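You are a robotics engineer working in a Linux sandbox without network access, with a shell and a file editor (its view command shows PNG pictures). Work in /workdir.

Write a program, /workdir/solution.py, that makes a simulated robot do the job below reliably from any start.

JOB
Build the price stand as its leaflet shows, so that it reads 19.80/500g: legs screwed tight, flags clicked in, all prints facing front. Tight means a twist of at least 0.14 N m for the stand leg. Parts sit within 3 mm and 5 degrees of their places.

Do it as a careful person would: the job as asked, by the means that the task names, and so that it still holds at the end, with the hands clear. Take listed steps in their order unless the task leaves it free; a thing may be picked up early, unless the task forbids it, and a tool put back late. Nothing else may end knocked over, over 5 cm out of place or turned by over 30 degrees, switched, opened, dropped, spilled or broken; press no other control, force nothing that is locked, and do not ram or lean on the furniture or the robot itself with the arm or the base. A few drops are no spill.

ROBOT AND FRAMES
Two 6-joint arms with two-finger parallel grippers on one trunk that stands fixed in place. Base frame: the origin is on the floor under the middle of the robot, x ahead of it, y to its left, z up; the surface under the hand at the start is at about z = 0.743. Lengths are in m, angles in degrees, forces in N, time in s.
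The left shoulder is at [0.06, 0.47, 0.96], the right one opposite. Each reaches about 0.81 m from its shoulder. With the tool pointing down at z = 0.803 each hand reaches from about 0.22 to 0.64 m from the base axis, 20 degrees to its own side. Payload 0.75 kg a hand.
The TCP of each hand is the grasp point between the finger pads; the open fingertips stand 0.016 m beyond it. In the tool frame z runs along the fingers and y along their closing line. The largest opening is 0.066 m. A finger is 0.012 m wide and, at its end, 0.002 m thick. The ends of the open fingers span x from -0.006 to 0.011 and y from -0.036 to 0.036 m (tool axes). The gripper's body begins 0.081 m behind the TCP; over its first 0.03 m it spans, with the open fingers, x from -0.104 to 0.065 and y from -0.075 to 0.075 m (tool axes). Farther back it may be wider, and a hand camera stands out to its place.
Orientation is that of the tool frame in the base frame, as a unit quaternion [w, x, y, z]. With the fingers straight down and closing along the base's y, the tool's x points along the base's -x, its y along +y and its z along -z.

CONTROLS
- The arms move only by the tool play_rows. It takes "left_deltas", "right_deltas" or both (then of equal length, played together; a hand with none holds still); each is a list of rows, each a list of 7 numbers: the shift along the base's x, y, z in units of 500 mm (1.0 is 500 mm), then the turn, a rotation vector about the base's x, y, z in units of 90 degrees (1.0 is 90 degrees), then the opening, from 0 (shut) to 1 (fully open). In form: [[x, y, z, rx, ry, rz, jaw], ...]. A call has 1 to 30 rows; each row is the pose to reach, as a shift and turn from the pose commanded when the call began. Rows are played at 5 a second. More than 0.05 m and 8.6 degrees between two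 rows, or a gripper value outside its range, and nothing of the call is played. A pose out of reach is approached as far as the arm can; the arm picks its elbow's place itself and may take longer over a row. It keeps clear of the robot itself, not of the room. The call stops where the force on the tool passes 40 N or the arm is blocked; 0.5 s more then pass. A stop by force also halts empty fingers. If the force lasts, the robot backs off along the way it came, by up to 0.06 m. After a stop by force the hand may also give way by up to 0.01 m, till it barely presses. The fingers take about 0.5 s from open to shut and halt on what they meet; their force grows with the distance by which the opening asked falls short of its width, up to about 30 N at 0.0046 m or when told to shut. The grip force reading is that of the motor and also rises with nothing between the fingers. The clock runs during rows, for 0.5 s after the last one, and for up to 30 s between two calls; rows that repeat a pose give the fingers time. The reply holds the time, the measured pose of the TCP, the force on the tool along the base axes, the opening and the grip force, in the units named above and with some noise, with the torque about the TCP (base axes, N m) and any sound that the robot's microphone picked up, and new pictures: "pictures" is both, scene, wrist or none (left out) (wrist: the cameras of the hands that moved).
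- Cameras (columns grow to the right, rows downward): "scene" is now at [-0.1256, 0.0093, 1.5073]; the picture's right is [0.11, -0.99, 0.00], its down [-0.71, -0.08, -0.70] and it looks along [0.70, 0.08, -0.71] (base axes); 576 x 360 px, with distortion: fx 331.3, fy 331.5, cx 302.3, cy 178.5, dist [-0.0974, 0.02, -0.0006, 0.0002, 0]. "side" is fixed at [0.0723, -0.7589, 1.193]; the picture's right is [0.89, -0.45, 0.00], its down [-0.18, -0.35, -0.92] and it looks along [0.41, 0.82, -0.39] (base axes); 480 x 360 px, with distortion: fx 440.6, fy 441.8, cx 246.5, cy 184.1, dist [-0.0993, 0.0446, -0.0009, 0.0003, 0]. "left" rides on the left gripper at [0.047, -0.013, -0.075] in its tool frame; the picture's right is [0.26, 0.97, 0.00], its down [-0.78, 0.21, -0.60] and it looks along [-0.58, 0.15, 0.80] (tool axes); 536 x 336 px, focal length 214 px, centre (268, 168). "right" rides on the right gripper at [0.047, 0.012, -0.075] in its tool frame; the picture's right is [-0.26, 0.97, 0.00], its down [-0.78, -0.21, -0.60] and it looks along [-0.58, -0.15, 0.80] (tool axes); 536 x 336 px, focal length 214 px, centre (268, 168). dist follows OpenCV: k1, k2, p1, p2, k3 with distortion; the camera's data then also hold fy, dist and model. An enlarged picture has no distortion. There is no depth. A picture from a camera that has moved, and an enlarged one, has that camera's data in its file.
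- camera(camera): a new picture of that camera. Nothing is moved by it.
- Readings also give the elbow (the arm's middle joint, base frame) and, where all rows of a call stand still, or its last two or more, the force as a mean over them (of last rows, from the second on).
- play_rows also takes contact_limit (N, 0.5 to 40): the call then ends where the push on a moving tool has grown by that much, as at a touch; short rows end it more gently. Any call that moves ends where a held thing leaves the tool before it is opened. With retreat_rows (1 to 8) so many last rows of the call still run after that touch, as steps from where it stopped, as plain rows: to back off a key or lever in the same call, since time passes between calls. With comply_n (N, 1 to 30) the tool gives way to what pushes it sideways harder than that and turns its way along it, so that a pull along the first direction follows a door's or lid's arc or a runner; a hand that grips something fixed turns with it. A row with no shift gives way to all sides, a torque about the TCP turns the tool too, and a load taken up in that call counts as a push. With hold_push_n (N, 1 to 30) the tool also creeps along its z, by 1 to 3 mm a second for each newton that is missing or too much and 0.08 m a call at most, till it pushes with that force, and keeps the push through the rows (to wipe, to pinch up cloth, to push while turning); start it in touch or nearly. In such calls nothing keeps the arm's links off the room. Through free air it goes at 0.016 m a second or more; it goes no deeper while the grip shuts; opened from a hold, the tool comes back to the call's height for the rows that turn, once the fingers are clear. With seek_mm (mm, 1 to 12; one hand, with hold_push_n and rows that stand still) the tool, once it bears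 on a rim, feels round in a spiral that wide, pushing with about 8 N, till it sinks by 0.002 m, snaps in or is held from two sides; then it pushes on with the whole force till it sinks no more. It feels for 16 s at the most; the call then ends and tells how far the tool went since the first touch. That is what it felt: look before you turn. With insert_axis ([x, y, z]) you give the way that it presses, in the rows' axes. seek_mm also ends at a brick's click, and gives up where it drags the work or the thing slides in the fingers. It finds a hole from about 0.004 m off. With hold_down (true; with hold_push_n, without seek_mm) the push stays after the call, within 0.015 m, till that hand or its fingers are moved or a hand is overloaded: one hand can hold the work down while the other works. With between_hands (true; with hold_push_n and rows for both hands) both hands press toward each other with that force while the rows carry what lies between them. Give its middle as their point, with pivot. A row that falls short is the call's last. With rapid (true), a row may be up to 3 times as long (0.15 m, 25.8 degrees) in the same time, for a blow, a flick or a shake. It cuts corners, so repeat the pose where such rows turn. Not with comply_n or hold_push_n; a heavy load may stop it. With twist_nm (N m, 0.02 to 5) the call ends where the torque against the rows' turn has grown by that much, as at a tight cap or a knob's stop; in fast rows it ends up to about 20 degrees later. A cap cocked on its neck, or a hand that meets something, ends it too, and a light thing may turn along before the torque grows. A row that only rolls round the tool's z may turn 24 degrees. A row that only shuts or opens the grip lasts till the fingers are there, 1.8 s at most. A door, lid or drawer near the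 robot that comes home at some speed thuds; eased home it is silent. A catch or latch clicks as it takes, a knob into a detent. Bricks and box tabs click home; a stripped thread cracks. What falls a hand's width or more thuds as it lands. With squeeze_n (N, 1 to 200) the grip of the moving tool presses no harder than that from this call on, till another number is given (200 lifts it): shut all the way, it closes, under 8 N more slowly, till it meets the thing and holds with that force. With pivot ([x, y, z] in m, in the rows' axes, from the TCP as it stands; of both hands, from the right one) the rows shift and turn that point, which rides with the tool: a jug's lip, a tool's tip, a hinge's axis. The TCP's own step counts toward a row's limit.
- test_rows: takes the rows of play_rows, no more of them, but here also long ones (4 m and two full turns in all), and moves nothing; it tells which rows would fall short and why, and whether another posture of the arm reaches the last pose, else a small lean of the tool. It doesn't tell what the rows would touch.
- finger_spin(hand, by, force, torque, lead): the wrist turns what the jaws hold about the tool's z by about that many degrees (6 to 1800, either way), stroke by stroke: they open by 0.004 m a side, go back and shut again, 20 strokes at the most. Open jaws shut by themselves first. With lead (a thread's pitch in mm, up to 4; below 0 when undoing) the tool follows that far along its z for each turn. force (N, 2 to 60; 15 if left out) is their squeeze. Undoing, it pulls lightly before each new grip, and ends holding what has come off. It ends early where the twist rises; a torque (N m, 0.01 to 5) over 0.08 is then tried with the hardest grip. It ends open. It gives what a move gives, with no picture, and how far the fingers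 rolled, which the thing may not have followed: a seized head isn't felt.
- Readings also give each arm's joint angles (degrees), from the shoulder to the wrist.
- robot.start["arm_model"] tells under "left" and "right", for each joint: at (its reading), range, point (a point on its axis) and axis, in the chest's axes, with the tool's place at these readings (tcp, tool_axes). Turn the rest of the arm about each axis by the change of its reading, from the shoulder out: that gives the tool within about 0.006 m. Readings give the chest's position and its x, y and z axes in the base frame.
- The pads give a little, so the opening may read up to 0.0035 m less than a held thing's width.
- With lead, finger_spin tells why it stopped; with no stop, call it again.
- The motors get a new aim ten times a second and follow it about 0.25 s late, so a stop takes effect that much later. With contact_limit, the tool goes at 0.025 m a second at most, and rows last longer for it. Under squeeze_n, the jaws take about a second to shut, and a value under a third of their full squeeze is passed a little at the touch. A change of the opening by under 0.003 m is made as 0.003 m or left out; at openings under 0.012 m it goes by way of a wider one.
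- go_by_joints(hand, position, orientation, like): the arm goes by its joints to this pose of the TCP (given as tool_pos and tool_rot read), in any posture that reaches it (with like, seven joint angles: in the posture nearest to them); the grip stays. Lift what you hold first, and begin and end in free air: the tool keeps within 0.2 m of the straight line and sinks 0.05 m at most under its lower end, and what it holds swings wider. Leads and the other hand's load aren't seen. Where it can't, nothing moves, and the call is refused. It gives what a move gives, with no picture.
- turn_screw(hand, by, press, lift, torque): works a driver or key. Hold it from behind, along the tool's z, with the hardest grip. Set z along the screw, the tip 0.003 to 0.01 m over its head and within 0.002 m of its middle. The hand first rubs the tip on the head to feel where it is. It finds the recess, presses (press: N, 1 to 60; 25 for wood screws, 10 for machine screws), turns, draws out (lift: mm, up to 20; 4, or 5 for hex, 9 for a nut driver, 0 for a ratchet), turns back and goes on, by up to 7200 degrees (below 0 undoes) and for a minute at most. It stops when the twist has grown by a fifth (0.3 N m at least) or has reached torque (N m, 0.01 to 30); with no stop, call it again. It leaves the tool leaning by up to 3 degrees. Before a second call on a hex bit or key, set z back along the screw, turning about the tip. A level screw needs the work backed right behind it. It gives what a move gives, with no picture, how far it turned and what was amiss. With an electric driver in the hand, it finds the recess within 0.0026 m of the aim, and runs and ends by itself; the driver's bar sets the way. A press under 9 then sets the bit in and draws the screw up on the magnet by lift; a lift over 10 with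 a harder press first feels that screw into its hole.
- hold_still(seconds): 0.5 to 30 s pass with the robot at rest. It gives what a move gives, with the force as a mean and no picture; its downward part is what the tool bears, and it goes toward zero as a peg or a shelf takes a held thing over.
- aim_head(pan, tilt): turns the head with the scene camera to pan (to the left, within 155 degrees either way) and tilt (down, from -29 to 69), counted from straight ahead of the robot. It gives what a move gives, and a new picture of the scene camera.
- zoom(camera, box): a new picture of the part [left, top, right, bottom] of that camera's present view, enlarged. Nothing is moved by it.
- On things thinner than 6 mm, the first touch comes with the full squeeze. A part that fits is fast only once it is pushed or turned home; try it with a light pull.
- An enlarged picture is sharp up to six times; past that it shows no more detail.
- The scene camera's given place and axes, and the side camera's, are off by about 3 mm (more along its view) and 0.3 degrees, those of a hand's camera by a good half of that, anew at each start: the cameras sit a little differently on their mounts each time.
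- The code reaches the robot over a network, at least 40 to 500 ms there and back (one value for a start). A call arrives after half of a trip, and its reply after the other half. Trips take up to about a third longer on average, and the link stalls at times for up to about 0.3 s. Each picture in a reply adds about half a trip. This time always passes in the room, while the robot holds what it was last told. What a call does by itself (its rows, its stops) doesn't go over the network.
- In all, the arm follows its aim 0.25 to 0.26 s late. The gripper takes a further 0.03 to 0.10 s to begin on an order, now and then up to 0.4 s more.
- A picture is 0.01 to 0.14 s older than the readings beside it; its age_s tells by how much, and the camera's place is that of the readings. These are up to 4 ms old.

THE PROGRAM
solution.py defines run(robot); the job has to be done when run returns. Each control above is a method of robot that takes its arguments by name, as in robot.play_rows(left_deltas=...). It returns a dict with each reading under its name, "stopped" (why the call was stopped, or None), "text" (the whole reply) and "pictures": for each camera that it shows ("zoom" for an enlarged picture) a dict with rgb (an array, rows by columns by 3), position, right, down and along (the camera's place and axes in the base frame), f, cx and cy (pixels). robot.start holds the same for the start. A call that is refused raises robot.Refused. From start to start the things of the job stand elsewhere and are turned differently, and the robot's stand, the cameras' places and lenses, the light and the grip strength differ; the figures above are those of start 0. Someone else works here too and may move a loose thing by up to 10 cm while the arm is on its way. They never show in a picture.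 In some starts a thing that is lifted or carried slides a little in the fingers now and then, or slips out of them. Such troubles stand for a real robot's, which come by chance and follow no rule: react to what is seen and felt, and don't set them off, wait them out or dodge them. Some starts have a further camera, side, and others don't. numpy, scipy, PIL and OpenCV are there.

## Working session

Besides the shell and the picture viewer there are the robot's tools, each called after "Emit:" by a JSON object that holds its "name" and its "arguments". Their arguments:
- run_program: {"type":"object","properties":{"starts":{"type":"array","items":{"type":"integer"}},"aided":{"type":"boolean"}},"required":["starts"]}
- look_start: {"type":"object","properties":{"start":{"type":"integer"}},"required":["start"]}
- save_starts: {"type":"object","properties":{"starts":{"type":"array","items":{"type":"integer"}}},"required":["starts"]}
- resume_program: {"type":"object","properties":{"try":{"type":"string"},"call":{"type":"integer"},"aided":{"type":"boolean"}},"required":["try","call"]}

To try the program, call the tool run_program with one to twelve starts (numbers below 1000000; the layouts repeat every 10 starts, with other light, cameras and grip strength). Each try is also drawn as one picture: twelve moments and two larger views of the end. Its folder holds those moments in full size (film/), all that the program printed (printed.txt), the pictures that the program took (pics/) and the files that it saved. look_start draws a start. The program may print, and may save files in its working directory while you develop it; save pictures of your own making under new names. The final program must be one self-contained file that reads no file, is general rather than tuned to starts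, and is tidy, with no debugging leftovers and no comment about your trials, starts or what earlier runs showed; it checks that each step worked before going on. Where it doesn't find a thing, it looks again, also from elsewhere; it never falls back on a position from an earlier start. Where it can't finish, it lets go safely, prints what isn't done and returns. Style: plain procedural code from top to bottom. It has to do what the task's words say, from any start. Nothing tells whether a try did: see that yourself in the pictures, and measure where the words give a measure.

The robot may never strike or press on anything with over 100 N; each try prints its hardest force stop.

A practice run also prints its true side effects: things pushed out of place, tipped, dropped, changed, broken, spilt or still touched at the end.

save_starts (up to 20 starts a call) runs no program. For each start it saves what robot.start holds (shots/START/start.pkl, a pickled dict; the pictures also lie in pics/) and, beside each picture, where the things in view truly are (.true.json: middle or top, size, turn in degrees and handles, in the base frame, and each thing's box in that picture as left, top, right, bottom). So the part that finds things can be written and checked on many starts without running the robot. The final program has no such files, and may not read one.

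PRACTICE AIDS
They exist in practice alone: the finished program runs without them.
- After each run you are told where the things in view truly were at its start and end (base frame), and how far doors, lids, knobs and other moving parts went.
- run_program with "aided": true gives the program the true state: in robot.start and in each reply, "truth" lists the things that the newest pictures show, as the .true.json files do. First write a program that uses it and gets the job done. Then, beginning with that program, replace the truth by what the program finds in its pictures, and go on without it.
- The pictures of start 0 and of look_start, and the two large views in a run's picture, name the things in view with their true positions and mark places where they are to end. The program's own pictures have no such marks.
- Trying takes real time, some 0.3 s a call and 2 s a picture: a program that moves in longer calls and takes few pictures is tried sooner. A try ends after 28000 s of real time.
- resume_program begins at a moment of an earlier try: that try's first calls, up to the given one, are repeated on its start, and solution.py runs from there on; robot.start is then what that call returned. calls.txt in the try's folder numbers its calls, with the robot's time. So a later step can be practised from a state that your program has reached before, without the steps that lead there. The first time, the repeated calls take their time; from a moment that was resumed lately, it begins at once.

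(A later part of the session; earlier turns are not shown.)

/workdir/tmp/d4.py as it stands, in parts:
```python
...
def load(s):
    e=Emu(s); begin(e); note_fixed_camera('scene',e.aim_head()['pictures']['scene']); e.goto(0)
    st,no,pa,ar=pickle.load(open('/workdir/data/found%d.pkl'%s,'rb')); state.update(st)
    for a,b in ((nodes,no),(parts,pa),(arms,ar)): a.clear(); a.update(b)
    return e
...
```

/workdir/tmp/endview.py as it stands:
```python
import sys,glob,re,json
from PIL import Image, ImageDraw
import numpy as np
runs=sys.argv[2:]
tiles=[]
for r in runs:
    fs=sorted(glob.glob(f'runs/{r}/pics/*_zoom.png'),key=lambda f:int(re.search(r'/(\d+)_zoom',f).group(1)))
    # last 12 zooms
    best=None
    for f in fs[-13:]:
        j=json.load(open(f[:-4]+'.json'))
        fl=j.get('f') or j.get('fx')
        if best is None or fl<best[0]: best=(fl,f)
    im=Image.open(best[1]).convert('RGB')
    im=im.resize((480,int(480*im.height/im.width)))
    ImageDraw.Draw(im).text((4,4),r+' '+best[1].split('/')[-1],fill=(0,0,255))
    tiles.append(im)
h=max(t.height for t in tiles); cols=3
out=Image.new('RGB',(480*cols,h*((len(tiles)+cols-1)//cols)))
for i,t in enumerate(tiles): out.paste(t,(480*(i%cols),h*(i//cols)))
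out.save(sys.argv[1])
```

Emit:
{"name": "run_program", "arguments": {"starts": [200,201,202,203,204,205,206,207]}}

```text
start 200: the program ran to its end; ended at 1333 s after 990 calls; force stops 0; side effects: none; picture: runs/042_start200/film.png
truly, at the start (base frame, m): tile rail middle [0.535, -0.01, 0.768], turned -90.0 degrees; yuan tile middle [0.656, -0.183, 0.748], turned -71.0 degrees; number one tile middle [0.309, -0.016, 0.779], turned 176.0 degrees; number nine tile middle [0.382, -0.298, 0.771], turned -136.0 degrees; point tile middle [0.571, -0.235, 0.78], turned -90.0 degrees; number eight tile middle [0.599, 0.136, 0.779], turned -174.0 degrees; number zero tile middle [0.625, -0.064, 0.771], turned -108.0 degrees; weight tile middle [0.455, 0.215, 0.78], turned -90.0 degrees; red name card middle [0.595, -0.01, 0.814], turned -90.0 degrees; stand leg middle [0.354, 0.127, 0.762], turned -173.0 degrees; stand leg middle [0.355, -0.165, 0.782], turned -90.0 degrees; orange star flag middle [0.33, 0.05, 0.832], turned -90.0 degrees; green round flag middle [0.33, -0.07, 0.831], turned -90.0 degrees; number five tile middle [0.339, -0.235, 0.78], turned -90.0 degrees; clear divider middle [0.39, -0.36, 0.79], turned 0.0 degrees; number three tile middle [0.397, 0.215, 0.78], turned -90.0 degrees
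truly, at the end (base frame, m): tile rail middle [0.43, -0.011, 0.83], turned -91.0 degrees; yuan tile middle [0.422, 0.091, 0.861], turned -91.0 degrees; number one tile middle [0.422, 0.057, 0.861], turned -91.0 degrees; number nine tile middle [0.421, 0.024, 0.861], turned -91.0 degrees; point tile middle [0.421, -0.004, 0.861], turned -91.0 degrees; number eight tile middle [0.421, -0.031, 0.861], turned -91.0 degrees; number zero tile middle [0.42, -0.064, 0.861], turned -91.0 degrees; weight tile middle [0.42, -0.105, 0.861], turned -91.0 degrees; red name card middle [0.441, -0.011, 0.895], turned -91.0 degrees; stand leg middle [0.431, 0.07, 0.795], turned 89.0 degrees; stand leg middle [0.429, -0.09, 0.795], turned 19.0 degrees; orange star flag middle [0.432, 0.125, 0.913], turned -91.0 degrees; green round flag middle [0.428, -0.147, 0.911], turned -91.0 degrees; clear divider middle [0.39, -0.436, 0.79], turned 0.0 degrees; clear divider middle [0.39, -0.398, 0.79], turned 0.0 degrees; clear divider middle [0.39, -0.474, 0.79], turned 0.0 degrees
The price stand is built.

start 201: the program ran to its end; ended at 1365 s after 997 calls; force stops 0; side effects: none; picture: runs/042_start201/film.png
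truly, at the start (base frame, m): tile rail middle [0.535, -0.01, 0.768], turned -90.0 degrees; yuan tile middle [0.414, -0.189, 0.779], turned 123.0 degrees; number one tile middle [0.659, 0.212, 0.748], turned -84.0 degrees; number nine tile middle [0.527, -0.188, 0.779], turned -118.0 degrees; point tile middle [0.571, -0.235, 0.78], turned -90.0 degrees; number eight tile middle [0.471, 0.266, 0.771], turned -22.0 degrees; number zero tile middle [0.308, -0.139, 0.779], turned -67.0 degrees; weight tile middle [0.455, 0.215, 0.78], turned -90.0 degrees; red name card middle [0.595, -0.01, 0.814], turned -90.0 degrees; stand leg middle [0.359, 0.123, 0.762], turned -84.0 degrees; stand leg middle [0.369, -0.157, 0.762], turned -70.0 degrees; orange star flag middle [0.33, 0.05, 0.832], turned -90.0 degrees; green round flag middle [0.33, -0.07, 0.831], turned -90.0 degrees; number five tile middle [0.339, -0.235, 0.78], turned -90.0 degrees; number three tile middle [0.397, 0.215, 0.78], turned -90.0 degrees; stand foot middle [0.43, -0.01, 0.763], turned -90.0 degrees
truly, at the end (base frame, m): tile rail middle [0.431, -0.01, 0.83], turned -90.0 degrees; yuan tile middle [0.422, 0.092, 0.861], turned -90.0 degrees; number one tile middle [0.421, 0.058, 0.861], turned -90.0 degrees; number nine tile middle [0.422, 0.024, 0.861], turned -90.0 degrees; point tile middle [0.421, -0.003, 0.861], turned -90.0 degrees; number eight tile middle [0.421, -0.03, 0.861], turned -90.0 degrees; number zero tile middle [0.422, -0.063, 0.861], turned -90.0 degrees; weight tile middle [0.421, -0.104, 0.861], turned -90.0 degrees; red name card middle [0.442, -0.01, 0.895], turned -90.0 degrees; stand leg middle [0.43, 0.071, 0.795], turned 87.0 degrees; stand leg middle [0.43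, -0.089, 0.795], turned -34.0 degrees; orange star flag middle [0.43, 0.126, 0.913], turned -90.0 degrees; green round flag middle [0.431, -0.146, 0.911], turned -90.0 degrees; clear divider middle [0.39, -0.436, 0.79], turned 0.0 degrees; clear divider middle [0.39, -0.398, 0.79], turned 0.0 degrees; clear divider middle [0.39, -0.474, 0.79], turned 0.0 degrees
The price stand is built.

start 202: the program ran to its end; ended at 1414 s after 904 calls; force stops 0; side effects: none; picture: runs/042_start202/film.png
truly, at the start (base frame, m): tile rail middle [0.535, 0.04, 0.768], turned -90.0 degrees; yuan tile middle [0.403, -0.245, 0.771], turned 63.0 degrees; number one tile middle [0.583, 0.203, 0.779], turned -119.0 degrees; number nine tile middle [0.417, -0.125, 0.779], turned -19.0 degrees; point tile middle [0.571, -0.185, 0.78], turned -90.0 degrees; number eight tile middle [0.279, -0.034, 0.768], turned 90.0 degrees; number zero tile middle [0.473, -0.24, 0.771], turned -164.0 degrees; weight tile middle [0.455, 0.265, 0.78], turned -90.0 degrees; red name card middle [0.595, 0.04, 0.814], turned -90.0 degrees; stand leg middle [0.329, 0.177, 0.762], turned -153.0 degrees; stand leg middle [0.344, -0.126, 0.762], turned -84.0 degrees; orange star flag middle [0.33, 0.1, 0.832], turned -90.0 degrees; green round flag middle [0.33, -0.02, 0.831], turned -90.0 degrees; number five tile middle [0.339, -0.185, 0.78], turned -90.0 degrees; number three tile middle [0.397, 0.265, 0.78], turned -90.0 degrees; stand foot middle [0.43, 0.04, 0.763], turned -90.0 degrees
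truly, at the end (base frame, m): tile rail middle [0.429, 0.04, 0.83], turned -90.0 degrees; yuan tile middle [0.421, 0.142, 0.861], turned -89.0 degrees; number one tile middle [0.421, 0.108, 0.861], turned -90.0 degrees; number nine tile middle [0.421, 0.074, 0.861], turned -90.0 degrees; point tile middle [0.42, 0.047, 0.861], turned -90.0 degrees; number eight tile middle [0.421, 0.02, 0.861], turned -90.0 degrees; number zero tile middle [0.421, -0.013, 0.861], turned -90.0 degrees; weight tile middle [0.42, -0.055, 0.861], turned -90.0 degrees; red name card middle [0.44, 0.04, 0.895], turned -90.0 degrees; stand leg middle [0.43, 0.121, 0.795], turned 40.0 degrees; stand leg middle [0.43, -0.039, 0.795], turned -65.0 degrees; orange star flag middle [0.43, 0.176, 0.913], turned -90.0 degrees; green round flag middle [0.429, -0.096, 0.911], turned -90.0 degrees; clear divider middle [0.39, -0.424, 0.79], turned 0.0 degrees; clear divider middle [0.39, -0.386, 0.79], turned 0.0 degrees; purple price tag middle [0.335, -0.5, 0.768], turned -90.0 degrees
The price stand is built.

start 203: the program ran to its end; ended at 1555 s after 1059 calls; force stops 0; side effects: none; picture: runs/042_start203/film.png
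truly, at the start (base frame, m): tile rail middle [0.535, -0.01, 0.768], turned -90.0 degrees; yuan tile middle [0.529, -0.32, 0.764], turned 161.0 degrees; number one tile middle [0.36, 0.278, 0.771], turned -127.0 degrees; number nine tile middle [0.303, -0.171, 0.779], turned 91.0 degrees; point tile middle [0.571, -0.235, 0.78], turned -90.0 degrees; number eight tile middle [0.251, 0.133, 0.745], turned 91.0 degrees; number zero tile middle [0.657, -0.208, 0.748], turned -79.0 degrees; weight tile middle [0.455, 0.215, 0.78], turned -90.0 degrees; red name card middle [0.595, -0.01, 0.814], turned -90.0 degrees; stand leg middle [0.355, 0.145, 0.782], turned -90.0 degrees; stand leg middle [0.355, -0.165, 0.782], turned -90.0 degrees; orange star flag middle [0.33, 0.05, 0.832], turned -90.0 degrees; green round flag middle [0.33, -0.07, 0.831], turned -90.0 degrees; number three tile middle [0.397, 0.215, 0.78], turned -90.0 degrees; stand foot middle [0.43, -0.01, 0.763], turned -90.0 degrees; number five tile middle [0.339, -0.235, 0.78], turned -90.0 degrees
truly, at the end (base frame, m): tile rail middle [0.43, -0.01, 0.83], turned -91.0 degrees; yuan tile middle [0.422, 0.092, 0.861], turned -91.0 degrees; number one tile middle [0.422, 0.058, 0.861], turned -91.0 degrees; number nine tile middle [0.421, 0.024, 0.861], turned -91.0 degrees; point tile middle [0.42, -0.003, 0.861], turned -90.0 degrees; number eight tile middle [0.421, -0.03, 0.861], turned -91.0 degrees; number zero tile middle [0.42, -0.064, 0.861], turned -90.0 degrees; weight tile middle [0.419, -0.105, 0.861], turned -91.0 degrees; red name card middle [0.441, -0.01, 0.895], turned -91.0 degrees; stand leg middle [0.431, 0.07, 0.795], turned -27.0 degrees; stand leg middle [0.429,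 -0.09, 0.795], turned 103.0 degrees; orange star flag middle [0.431, 0.126, 0.913], turned -91.0 degrees; green round flag middle [0.428, -0.146, 0.911], turned -91.0 degrees; clear divider middle [0.39, -0.436, 0.79], turned 0.0 degrees; clear divider middle [0.39, -0.398, 0.79], turned 0.0 degrees; clear divider middle [0.39, -0.474, 0.79], turned 0.0 degrees
The price stand is built.

start 204: the program ran to its end; ended at 1685 s after 1034 calls; force stops 0; side effects: none; picture: runs/042_start204/film.png
truly, at the start (base frame, m): tile rail middle [0.535, 0.09, 0.768], turned -90.0 degrees; yuan tile middle [0.446, -0.072, 0.779], turned 141.0 degrees; number one tile middle [0.486, 0.245, 0.779], turned 69.0 degrees; number nine tile middle [0.603, -0.225, 0.761], turned -165.0 degrees; point tile middle [0.571, -0.135, 0.78], turned -90.0 degrees; number eight tile middle [0.371, 0.37, 0.771], turned -50.0 degrees; number zero tile middle [0.376, -0.051, 0.779], turned -173.0 degrees; weight tile middle [0.455, 0.315, 0.78], turned -90.0 degrees; red name card middle [0.595, 0.09, 0.814], turned -90.0 degrees; stand leg middle [0.355, 0.245, 0.782], turned -90.0 degrees; stand leg middle [0.373, -0.084, 0.763], turned -20.0 degrees; orange star flag middle [0.33, 0.15, 0.832], turned -90.0 degrees; green round flag middle [0.33, 0.03, 0.831], turned -90.0 degrees; number five tile middle [0.339, -0.135, 0.78], turned -90.0 degrees; number three tile middle [0.397, 0.315, 0.78], turned -90.0 degrees; clear divider middle [0.39, -0.26, 0.79], turned 0.0 degrees
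truly, at the end (base frame, m): tile rail middle [0.429, 0.09, 0.83], turned -91.0 degrees; yuan tile middle [0.421, 0.192, 0.861], turned -91.0 degrees; number one tile middle [0.421, 0.158, 0.861], turned -91.0 degrees; number nine tile middle [0.421, 0.124, 0.861], turned -91.0 degrees; point tile middle [0.42, 0.097, 0.861], turned -91.0 degrees; number eight tile middle [0.419, 0.07, 0.861], turned -91.0 degrees; number zero tile middle [0.419, 0.036, 0.861], turned -91.0 degrees; weight tile middle [0.418, -0.005, 0.861], turned -91.0 degrees; red name card middle [0.44, 0.09, 0.895], turned -91.0 degrees; stand leg middle [0.43, 0.17, 0.795], turned 68.0 degrees; stand leg middle [0.428, 0.01, 0.795], turned -66.0 degrees; orange star flag middle [0.431, 0.226, 0.913], turned -91.0 degrees; green round flag middle [0.426, -0.046, 0.911], turned -90.0 degrees; purple price tag middle [0.335, -0.45, 0.768], turned -90.0 degrees; clear divider middle [0.39, -0.374, 0.79], turned 0.0 degrees; clear divider middle [0.39, -0.336, 0.79], turned 0.0 degrees
The price stand is built.

start 205: the program ran to its end; ended at 1341 s after 998 calls; force stops 0; side effects: none; picture: runs/042_start205/film.png
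truly, at the start (base frame, m): tile rail middle [0.535, -0.11, 0.768], turned -90.0 degrees; yuan tile middle [0.504, -0.387, 0.771], turned -22.0 degrees; number one tile middle [0.578, 0.021, 0.779], turned 71.0 degrees; number nine tile middle [0.4, -0.419, 0.76], turned 14.0 degrees; point tile middle [0.571, -0.335, 0.78], turned -90.0 degrees; number eight tile middle [0.434, 0.053, 0.779], turned -72.0 degrees; number zero tile middle [0.431, -0.256, 0.779], turned 119.0 degrees; weight tile middle [0.455, 0.115, 0.78], turned -90.0 degrees; red name card middle [0.595, -0.11, 0.814], turned -90.0 degrees; stand leg middle [0.353, 0.032, 0.762], turned 161.0 degrees; stand leg middle [0.355, -0.265, 0.782], turned -90.0 degrees; orange star flag middle [0.33, -0.05, 0.832], turned -90.0 degrees; green round flag middle [0.33, -0.17, 0.831], turned -90.0 degrees; number three tile middle [0.397, 0.115, 0.78], turned -90.0 degrees; stand foot middle [0.43, -0.11, 0.763], turned -90.0 degrees; parts board middle [0.455, -0.11, 0.756], turned -90.0 degrees
truly, at the end (base frame, m): tile rail middle [0.423, -0.113, 0.83], turned -88.0 degrees; yuan tile middle [0.41, -0.011, 0.861], turned -88.0 degrees; number one tile middle [0.411, -0.045, 0.861], turned -88.0 degrees; number nine tile middle [0.413, -0.079, 0.861], turned -88.0 degrees; point tile middle [0.414, -0.106, 0.861], turned -88.0 degrees; number eight tile middle [0.415, -0.133, 0.861], turned -88.0 degrees; number zero tile middle [0.416, -0.167, 0.861], turned -88.0 degrees; weight tile middle [0.418, -0.208, 0.861], turned -88.0 degrees; red name card middle [0.434, -0.112, 0.895], turned -88.0 degrees; stand leg middle [0.42, -0.033, 0.795], turned -59.0 degrees; stand leg middle [0.426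, -0.193, 0.795], turned 23.0 degrees; orange star flag middle [0.418, 0.023, 0.913], turned -88.0 degrees; green round flag middle [0.429, -0.249, 0.911], turned -88.0 degrees; clear divider middle [0.39, -0.46, 0.79], turned 0.0 degrees; number five tile middle [0.339, -0.335, 0.78], turned -90.0 degrees; clear divider middle [0.39, -0.498, 0.79], turned 0.0 degrees
The price stand is built.

start 206: the program ran to its end; ended at 1498 s after 887 calls; force stops 0; side effects: none; picture: runs/042_start206/film.png
truly, at the start (base frame, m): tile rail middle [0.535, -0.01, 0.768], turned -90.0 degrees; yuan tile middle [0.311, -0.184, 0.779], turned 46.0 degrees; number one tile middle [0.604, 0.117, 0.779], turned -179.0 degrees; number nine tile middle [0.328, -0.117, 0.779], turned -4.0 degrees; point tile middle [0.571, -0.235, 0.78], turned -90.0 degrees; number eight tile middle [0.298, 0.256, 0.771], turned 52.0 degrees; number zero tile middle [0.631, -0.329, 0.745], turned 5.0 degrees; weight tile middle [0.455, 0.215, 0.78], turned -90.0 degrees; red name card middle [0.595, -0.01, 0.814], turned -90.0 degrees; stand leg middle [0.366, 0.143, 0.762], turned -135.0 degrees; stand leg middle [0.355, -0.165, 0.782], turned -90.0 degrees; orange star flag middle [0.33, 0.05, 0.832], turned -90.0 degrees; green round flag middle [0.33, -0.07, 0.831], turned -90.0 degrees; number five tile middle [0.339, -0.235, 0.78], turned -90.0 degrees; clear divider middle [0.39, -0.36, 0.79], turned 0.0 degrees; clear divider middle [0.39, -0.398, 0.79], turned 0.0 degrees
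truly, at the end (base frame, m): tile rail middle [0.43, -0.01, 0.83], turned -90.0 degrees; yuan tile middle [0.421, 0.092, 0.861], turned -90.0 degrees; number one tile middle [0.421, 0.058, 0.861], turned -90.0 degrees; number nine tile middle [0.421, 0.024, 0.861], turned -90.0 degrees; point tile middle [0.421, -0.003, 0.861], turned -90.0 degrees; number eight tile middle [0.421, -0.03, 0.861], turned -90.0 degrees; number zero tile middle [0.421, -0.064, 0.861], turned -91.0 degrees; weight tile middle [0.421, -0.105, 0.861], turned -90.0 degrees; red name card middle [0.441, -0.01, 0.895], turned -90.0 degrees; stand leg middle [0.431, 0.07, 0.795], turned 42.0 degrees; stand leg middle [0.43, -0.09, 0.795], turned 68.0 degrees; orange star flag middle [0.43, 0.126, 0.913], turned -90.0 degrees; green round flag middle [0.429, -0.146, 0.911], turned -91.0 degrees; clear divider middle [0.39, -0.436, 0.79], turned 0.0 degrees; clear divider middle [0.39, -0.398, 0.79], turned 0.0 degrees; clear divider middle [0.39, -0.474, 0.79], turned 0.0 degrees
The price stand is built.

start 207: the program ran to its end; ended at 1239 s after 890 calls; force stops 0; side effects: none; picture: runs/042_start207/film.png
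truly, at the start (base frame, m): tile rail middle [0.561, -0.051, 0.769], turned -91.0 degrees; yuan tile middle [0.475, -0.328, 0.771], turned 34.0 degrees; number one tile middle [0.612, 0.135, 0.78], turned 32.0 degrees; number nine tile middle [0.348, -0.069, 0.779], turned 88.0 degrees; point tile middle [0.621, -0.265, 0.781], turned -90.0 degrees; number eight tile middle [0.5, 0.132, 0.779], turned -10.0 degrees; number zero tile middle [0.588, -0.337, 0.771], turned 17.0 degrees; weight tile middle [0.505, 0.185, 0.78], turned -90.0 degrees; red name card middle [0.645, -0.04, 0.815], turned -90.0 degrees; stand leg middle [0.393, 0.122, 0.762], turned 94.0 degrees; stand leg middle [0.405, -0.195, 0.783], turned -90.0 degrees; orange star flag middle [0.38, 0.02, 0.833], turned -90.0 degrees; green round flag middle [0.38, -0.1, 0.831], turned -90.0 degrees; number five tile middle [0.389, -0.265, 0.78], turned -90.0 degrees; number three tile middle [0.447, 0.185, 0.78], turned -90.0 degrees; stand foot middle [0.48, -0.04, 0.763], turned -90.0 degrees
truly, at the end (base frame, m): tile rail middle [0.474, -0.038, 0.83], turned -89.0 degrees; yuan tile middle [0.464, 0.064, 0.861], turned -89.0 degrees; number one tile middle [0.465, 0.029, 0.861], turned -89.0 degrees; number nine tile middle [0.465, -0.004, 0.861], turned -89.0 degrees; point tile middle [0.465, -0.031, 0.861], turned -90.0 degrees; number eight tile middle [0.465, -0.058, 0.861], turned -90.0 degrees; number zero tile middle [0.466, -0.092, 0.861], turned -89.0 degrees; weight tile middle [0.466, -0.133, 0.861], turned -89.0 degrees; red name card middle [0.486, -0.038, 0.895], turned -89.0 degrees; stand leg middle [0.474, 0.042, 0.795], turned 134.0 degrees; stand leg middle [0.475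, -0.118, 0.795], turned 62.0 degrees; orange star flag middle [0.473, 0.098, 0.913], turned -89.0 degrees; green round flag middle [0.476, -0.174, 0.911], turned -89.0 degrees; clear divider middle [0.44, -0.448, 0.79], turned 0.0 degrees; clear divider middle [0.44, -0.41, 0.79], turned 0.0 degrees; clear divider middle [0.44, -0.486, 0.79], turned 0.0 degrees
The price stand is built.
```

```bash
cd /workdir && cmp sol.py solution.py && cp solution.py tmp/solution_run042.py && ls runs | tail -9 && python3 tmp/endview.py tmp/end.png $(ls runs | grep ^042) && python3 -c "
from PIL import Image; print(Image.open('/workdir/tmp/end.png').size)"
```

```text
041_start171
042_start200
042_start201
042_start202
042_start203
042_start204
042_start205
042_start206
042_start207
(1440, 894)
```

View /workdir/tmp/end.png

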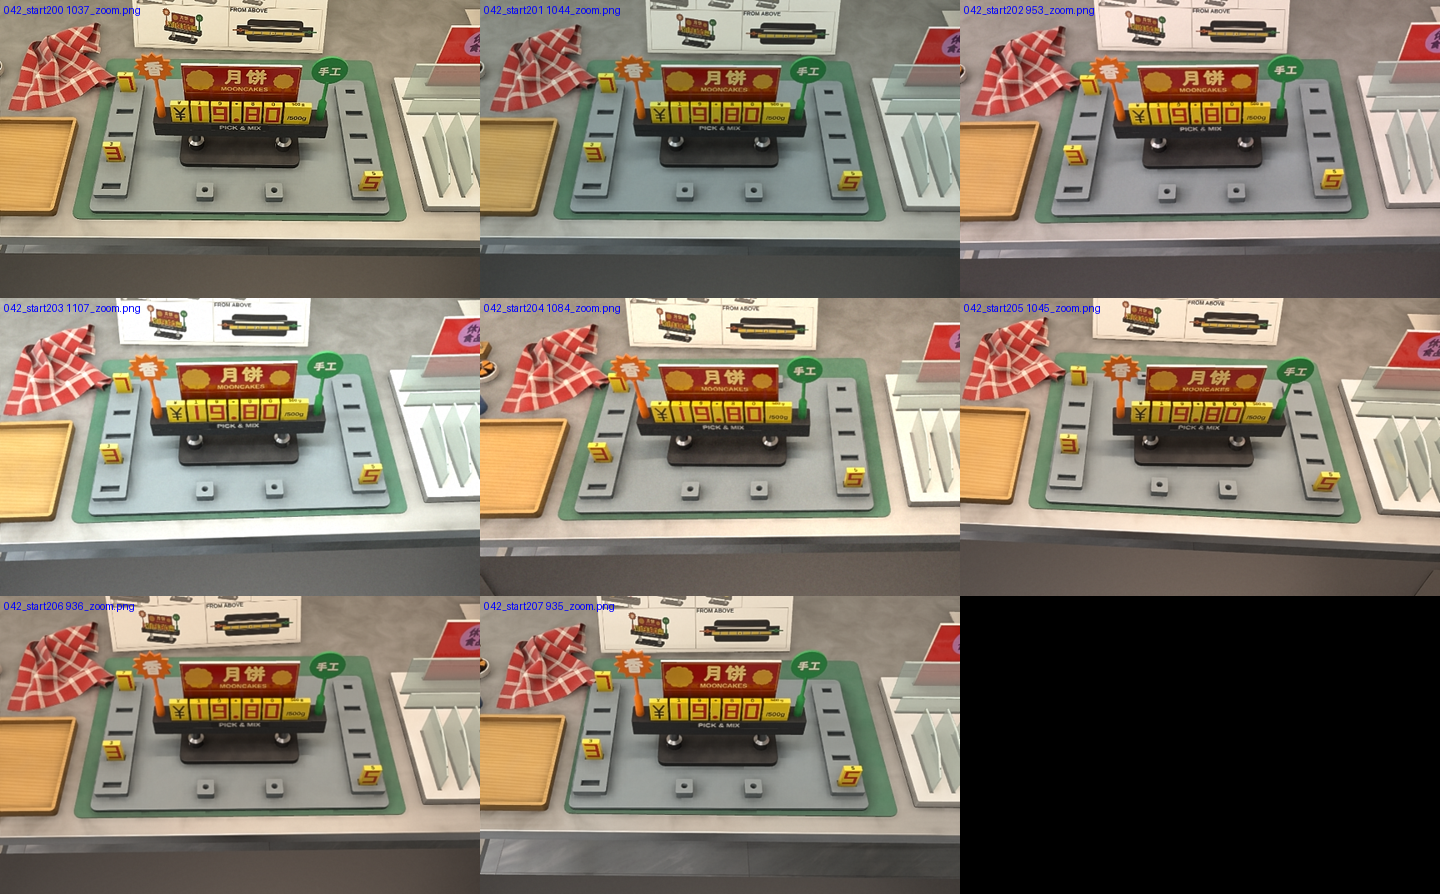

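View /workdir/runs/042_start205/film.png

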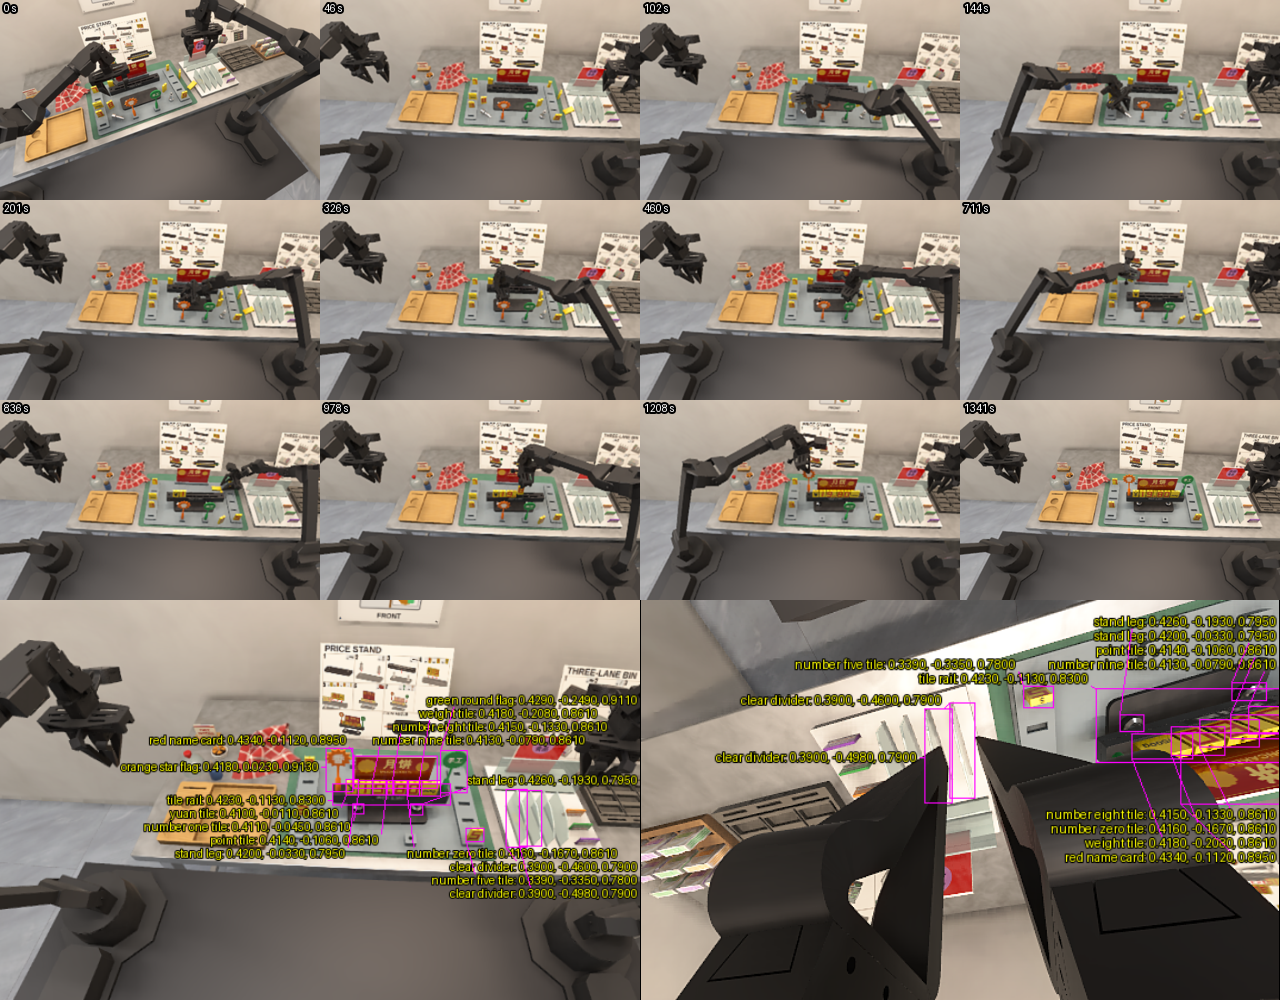

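```bash
cd /workdir && ls runs/042_start205 runs/042_start205/film; ls start0 start0/pics; ls shots/5 shots/5/pics; python3 -c "
import json,glob
f=sorted(glob.glob('shots/5/pics/*scene*.true.json'))[0]
d=json.load(open(f)); print(type(d)); 
for t in (d if isinstance(d,list) else d.get('things',d)): print(t)
" | cut -c1-330 | head -40
```

```text
runs/042_start205:
calls.txt
film
film.png
pics
printed.txt
solution.py

runs/042_start205/film:
00_0s.png
01_46s.png
02_102s.png
03_144s.png
04_201s.png
05_326s.png
06_460s.png
07_711s.png
08_836s.png
09_978s.png
10_1208s.png
11_1341s.png
start0:
pics

start0/pics:
000_left.json
000_left.png
000_right.json
000_right.png
000_scene.json
000_scene.png
000_side.json
000_side.png
shots/5:
pics
start.pkl

shots/5/pics:
000_left.json
000_left.png
000_left.true.json
000_right.json
000_right.png
000_right.true.json
000_scene.json
000_scene.png
000_scene.true.json
000_side.json
000_side.png
000_side.true.json
<class 'dict'>
{'name': 'tile rail', 'centre': [0.535, -0.11, 0.768], 'size': [0.3, 0.038, 0.034], 'yaw': -90.0, 'tilt': 0, 'foot_top_z': [0.751, 0.785], 'box': [240, 183, 342, 214]}
{'name': 'yuan tile', 'centre': [0.504, -0.387, 0.771], 'size': [0.03, 0.01, 0.056], 'yaw': -22.0, 'tilt': 0, 'foot_top_z': [0.743, 0.799], 'box': [381, 181, 387, 202]}
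{'name': 'number one tile', 'centre': [0.578, 0.021, 0.779], 'size': [0.03, 0.01, 0.056], 'yaw': 71.0, 'tilt': 0, 'foot_top_z': [0.751, 0.807]}
{'name': 'number nine tile', 'centre': [0.4, -0.419, 0.76], 'size': [0.03, 0.01, 0.056], 'yaw': 14.0, 'tilt': 67, 'foot_top_z': [0.743, 0.777], 'box': [395, 209, 418, 228]}
{'name': 'point tile', 'centre': [0.571, -0.335, 0.78], 'size': [0.016, 0.01, 0.056], 'yaw': -90.0, 'tilt': 0, 'foot_top_z': [0.752, 0.808], 'box': [357, 168, 365, 182]}
{'name': 'number eight tile', 'centre': [0.434, 0.053, 0.779], 'size': [0.03, 0.01, 0.056], 'yaw': -72.0, 'tilt': 0, 'foot_top_z': [0.751, 0.807], 'box': [231, 222, 245, 241]}
{'name': 'number zero tile', 'centre': [0.431, -0.256, 0.779], 'size': [0.03, 0.01, 0.056], 'yaw': 119.0, 'tilt': 0, 'foot_top_z': [0.751, 0.807], 'box': [344, 205, 355, 225]}
{'name': 'weight tile', 'centre': [0.455, 0.115, 0.78], 'size': [0.044, 0.01, 0.056], 'yaw': -90.0, 'tilt': 0, 'foot_top_z': [0.752, 0.808], 'box': [205, 219, 225, 236]}
{'name': 'red name card', 'centre': [0.595, -0.11, 0.814], 'size': [0.19, 0.005, 0.125], 'yaw': -90.0, 'tilt': 0, 'foot_top_z': [0.752, 0.877], 'box': [256, 152, 320, 189]}
{'name': 'stand leg', 'centre': [0.353, 0.032, 0.762], 'size': [0.028, 0.028, 0.063], 'yaw': 161.0, 'tilt': 97, 'foot_top_z': [0.74, 0.784], 'box': [236, 250, 261, 266]}
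{'name': 'stand leg', 'centre': [0.355, -0.265, 0.782], 'size': [0.028, 0.028, 0.063], 'yaw': -90.0, 'tilt': 0, 'foot_top_z': [0.751, 0.814], 'box': [355, 228, 366, 247]}
{'name': 'orange star flag', 'centre': [0.33, -0.05, 0.832], 'size': [0.062, 0.014, 0.155], 'yaw': -90.0, 'tilt': 0, 'foot_top_z': [0.755, 0.91], 'box': [267, 226, 293, 264]}
{'name': 'green round flag', 'centre': [0.33, -0.17, 0.831], 'size': [0.056, 0.014, 0.152], 'yaw': -90.0, 'tilt': 0, 'foot_top_z': [0.755, 0.907], 'box': [319, 218, 343, 255]}
{'name': 'number five tile', 'centre': [0.339, -0.335, 0.78], 'size': [0.03, 0.01, 0.056], 'yaw': -90.0, 'tilt': 0, 'foot_top_z': [0.752, 0.808], 'box': [381, 228, 396, 243]}
{'name': 'clear divider', 'centre': [0.39, -0.46, 0.79], 'size': [0.132, 0.004, 0.088], 'yaw': 0.0, 'tilt': 0, 'foot_top_z': [0.746, 0.834], 'box': [412, 185, 437, 237]}
{'name': 'clear divider', 'centre': [0.39, -0.498, 0.79], 'size': [0.132, 0.004, 0.088], 'yaw': 0.0, 'tilt': 0, 'foot_top_z': [0.746, 0.834], 'box': [422, 183, 449, 235]}
```

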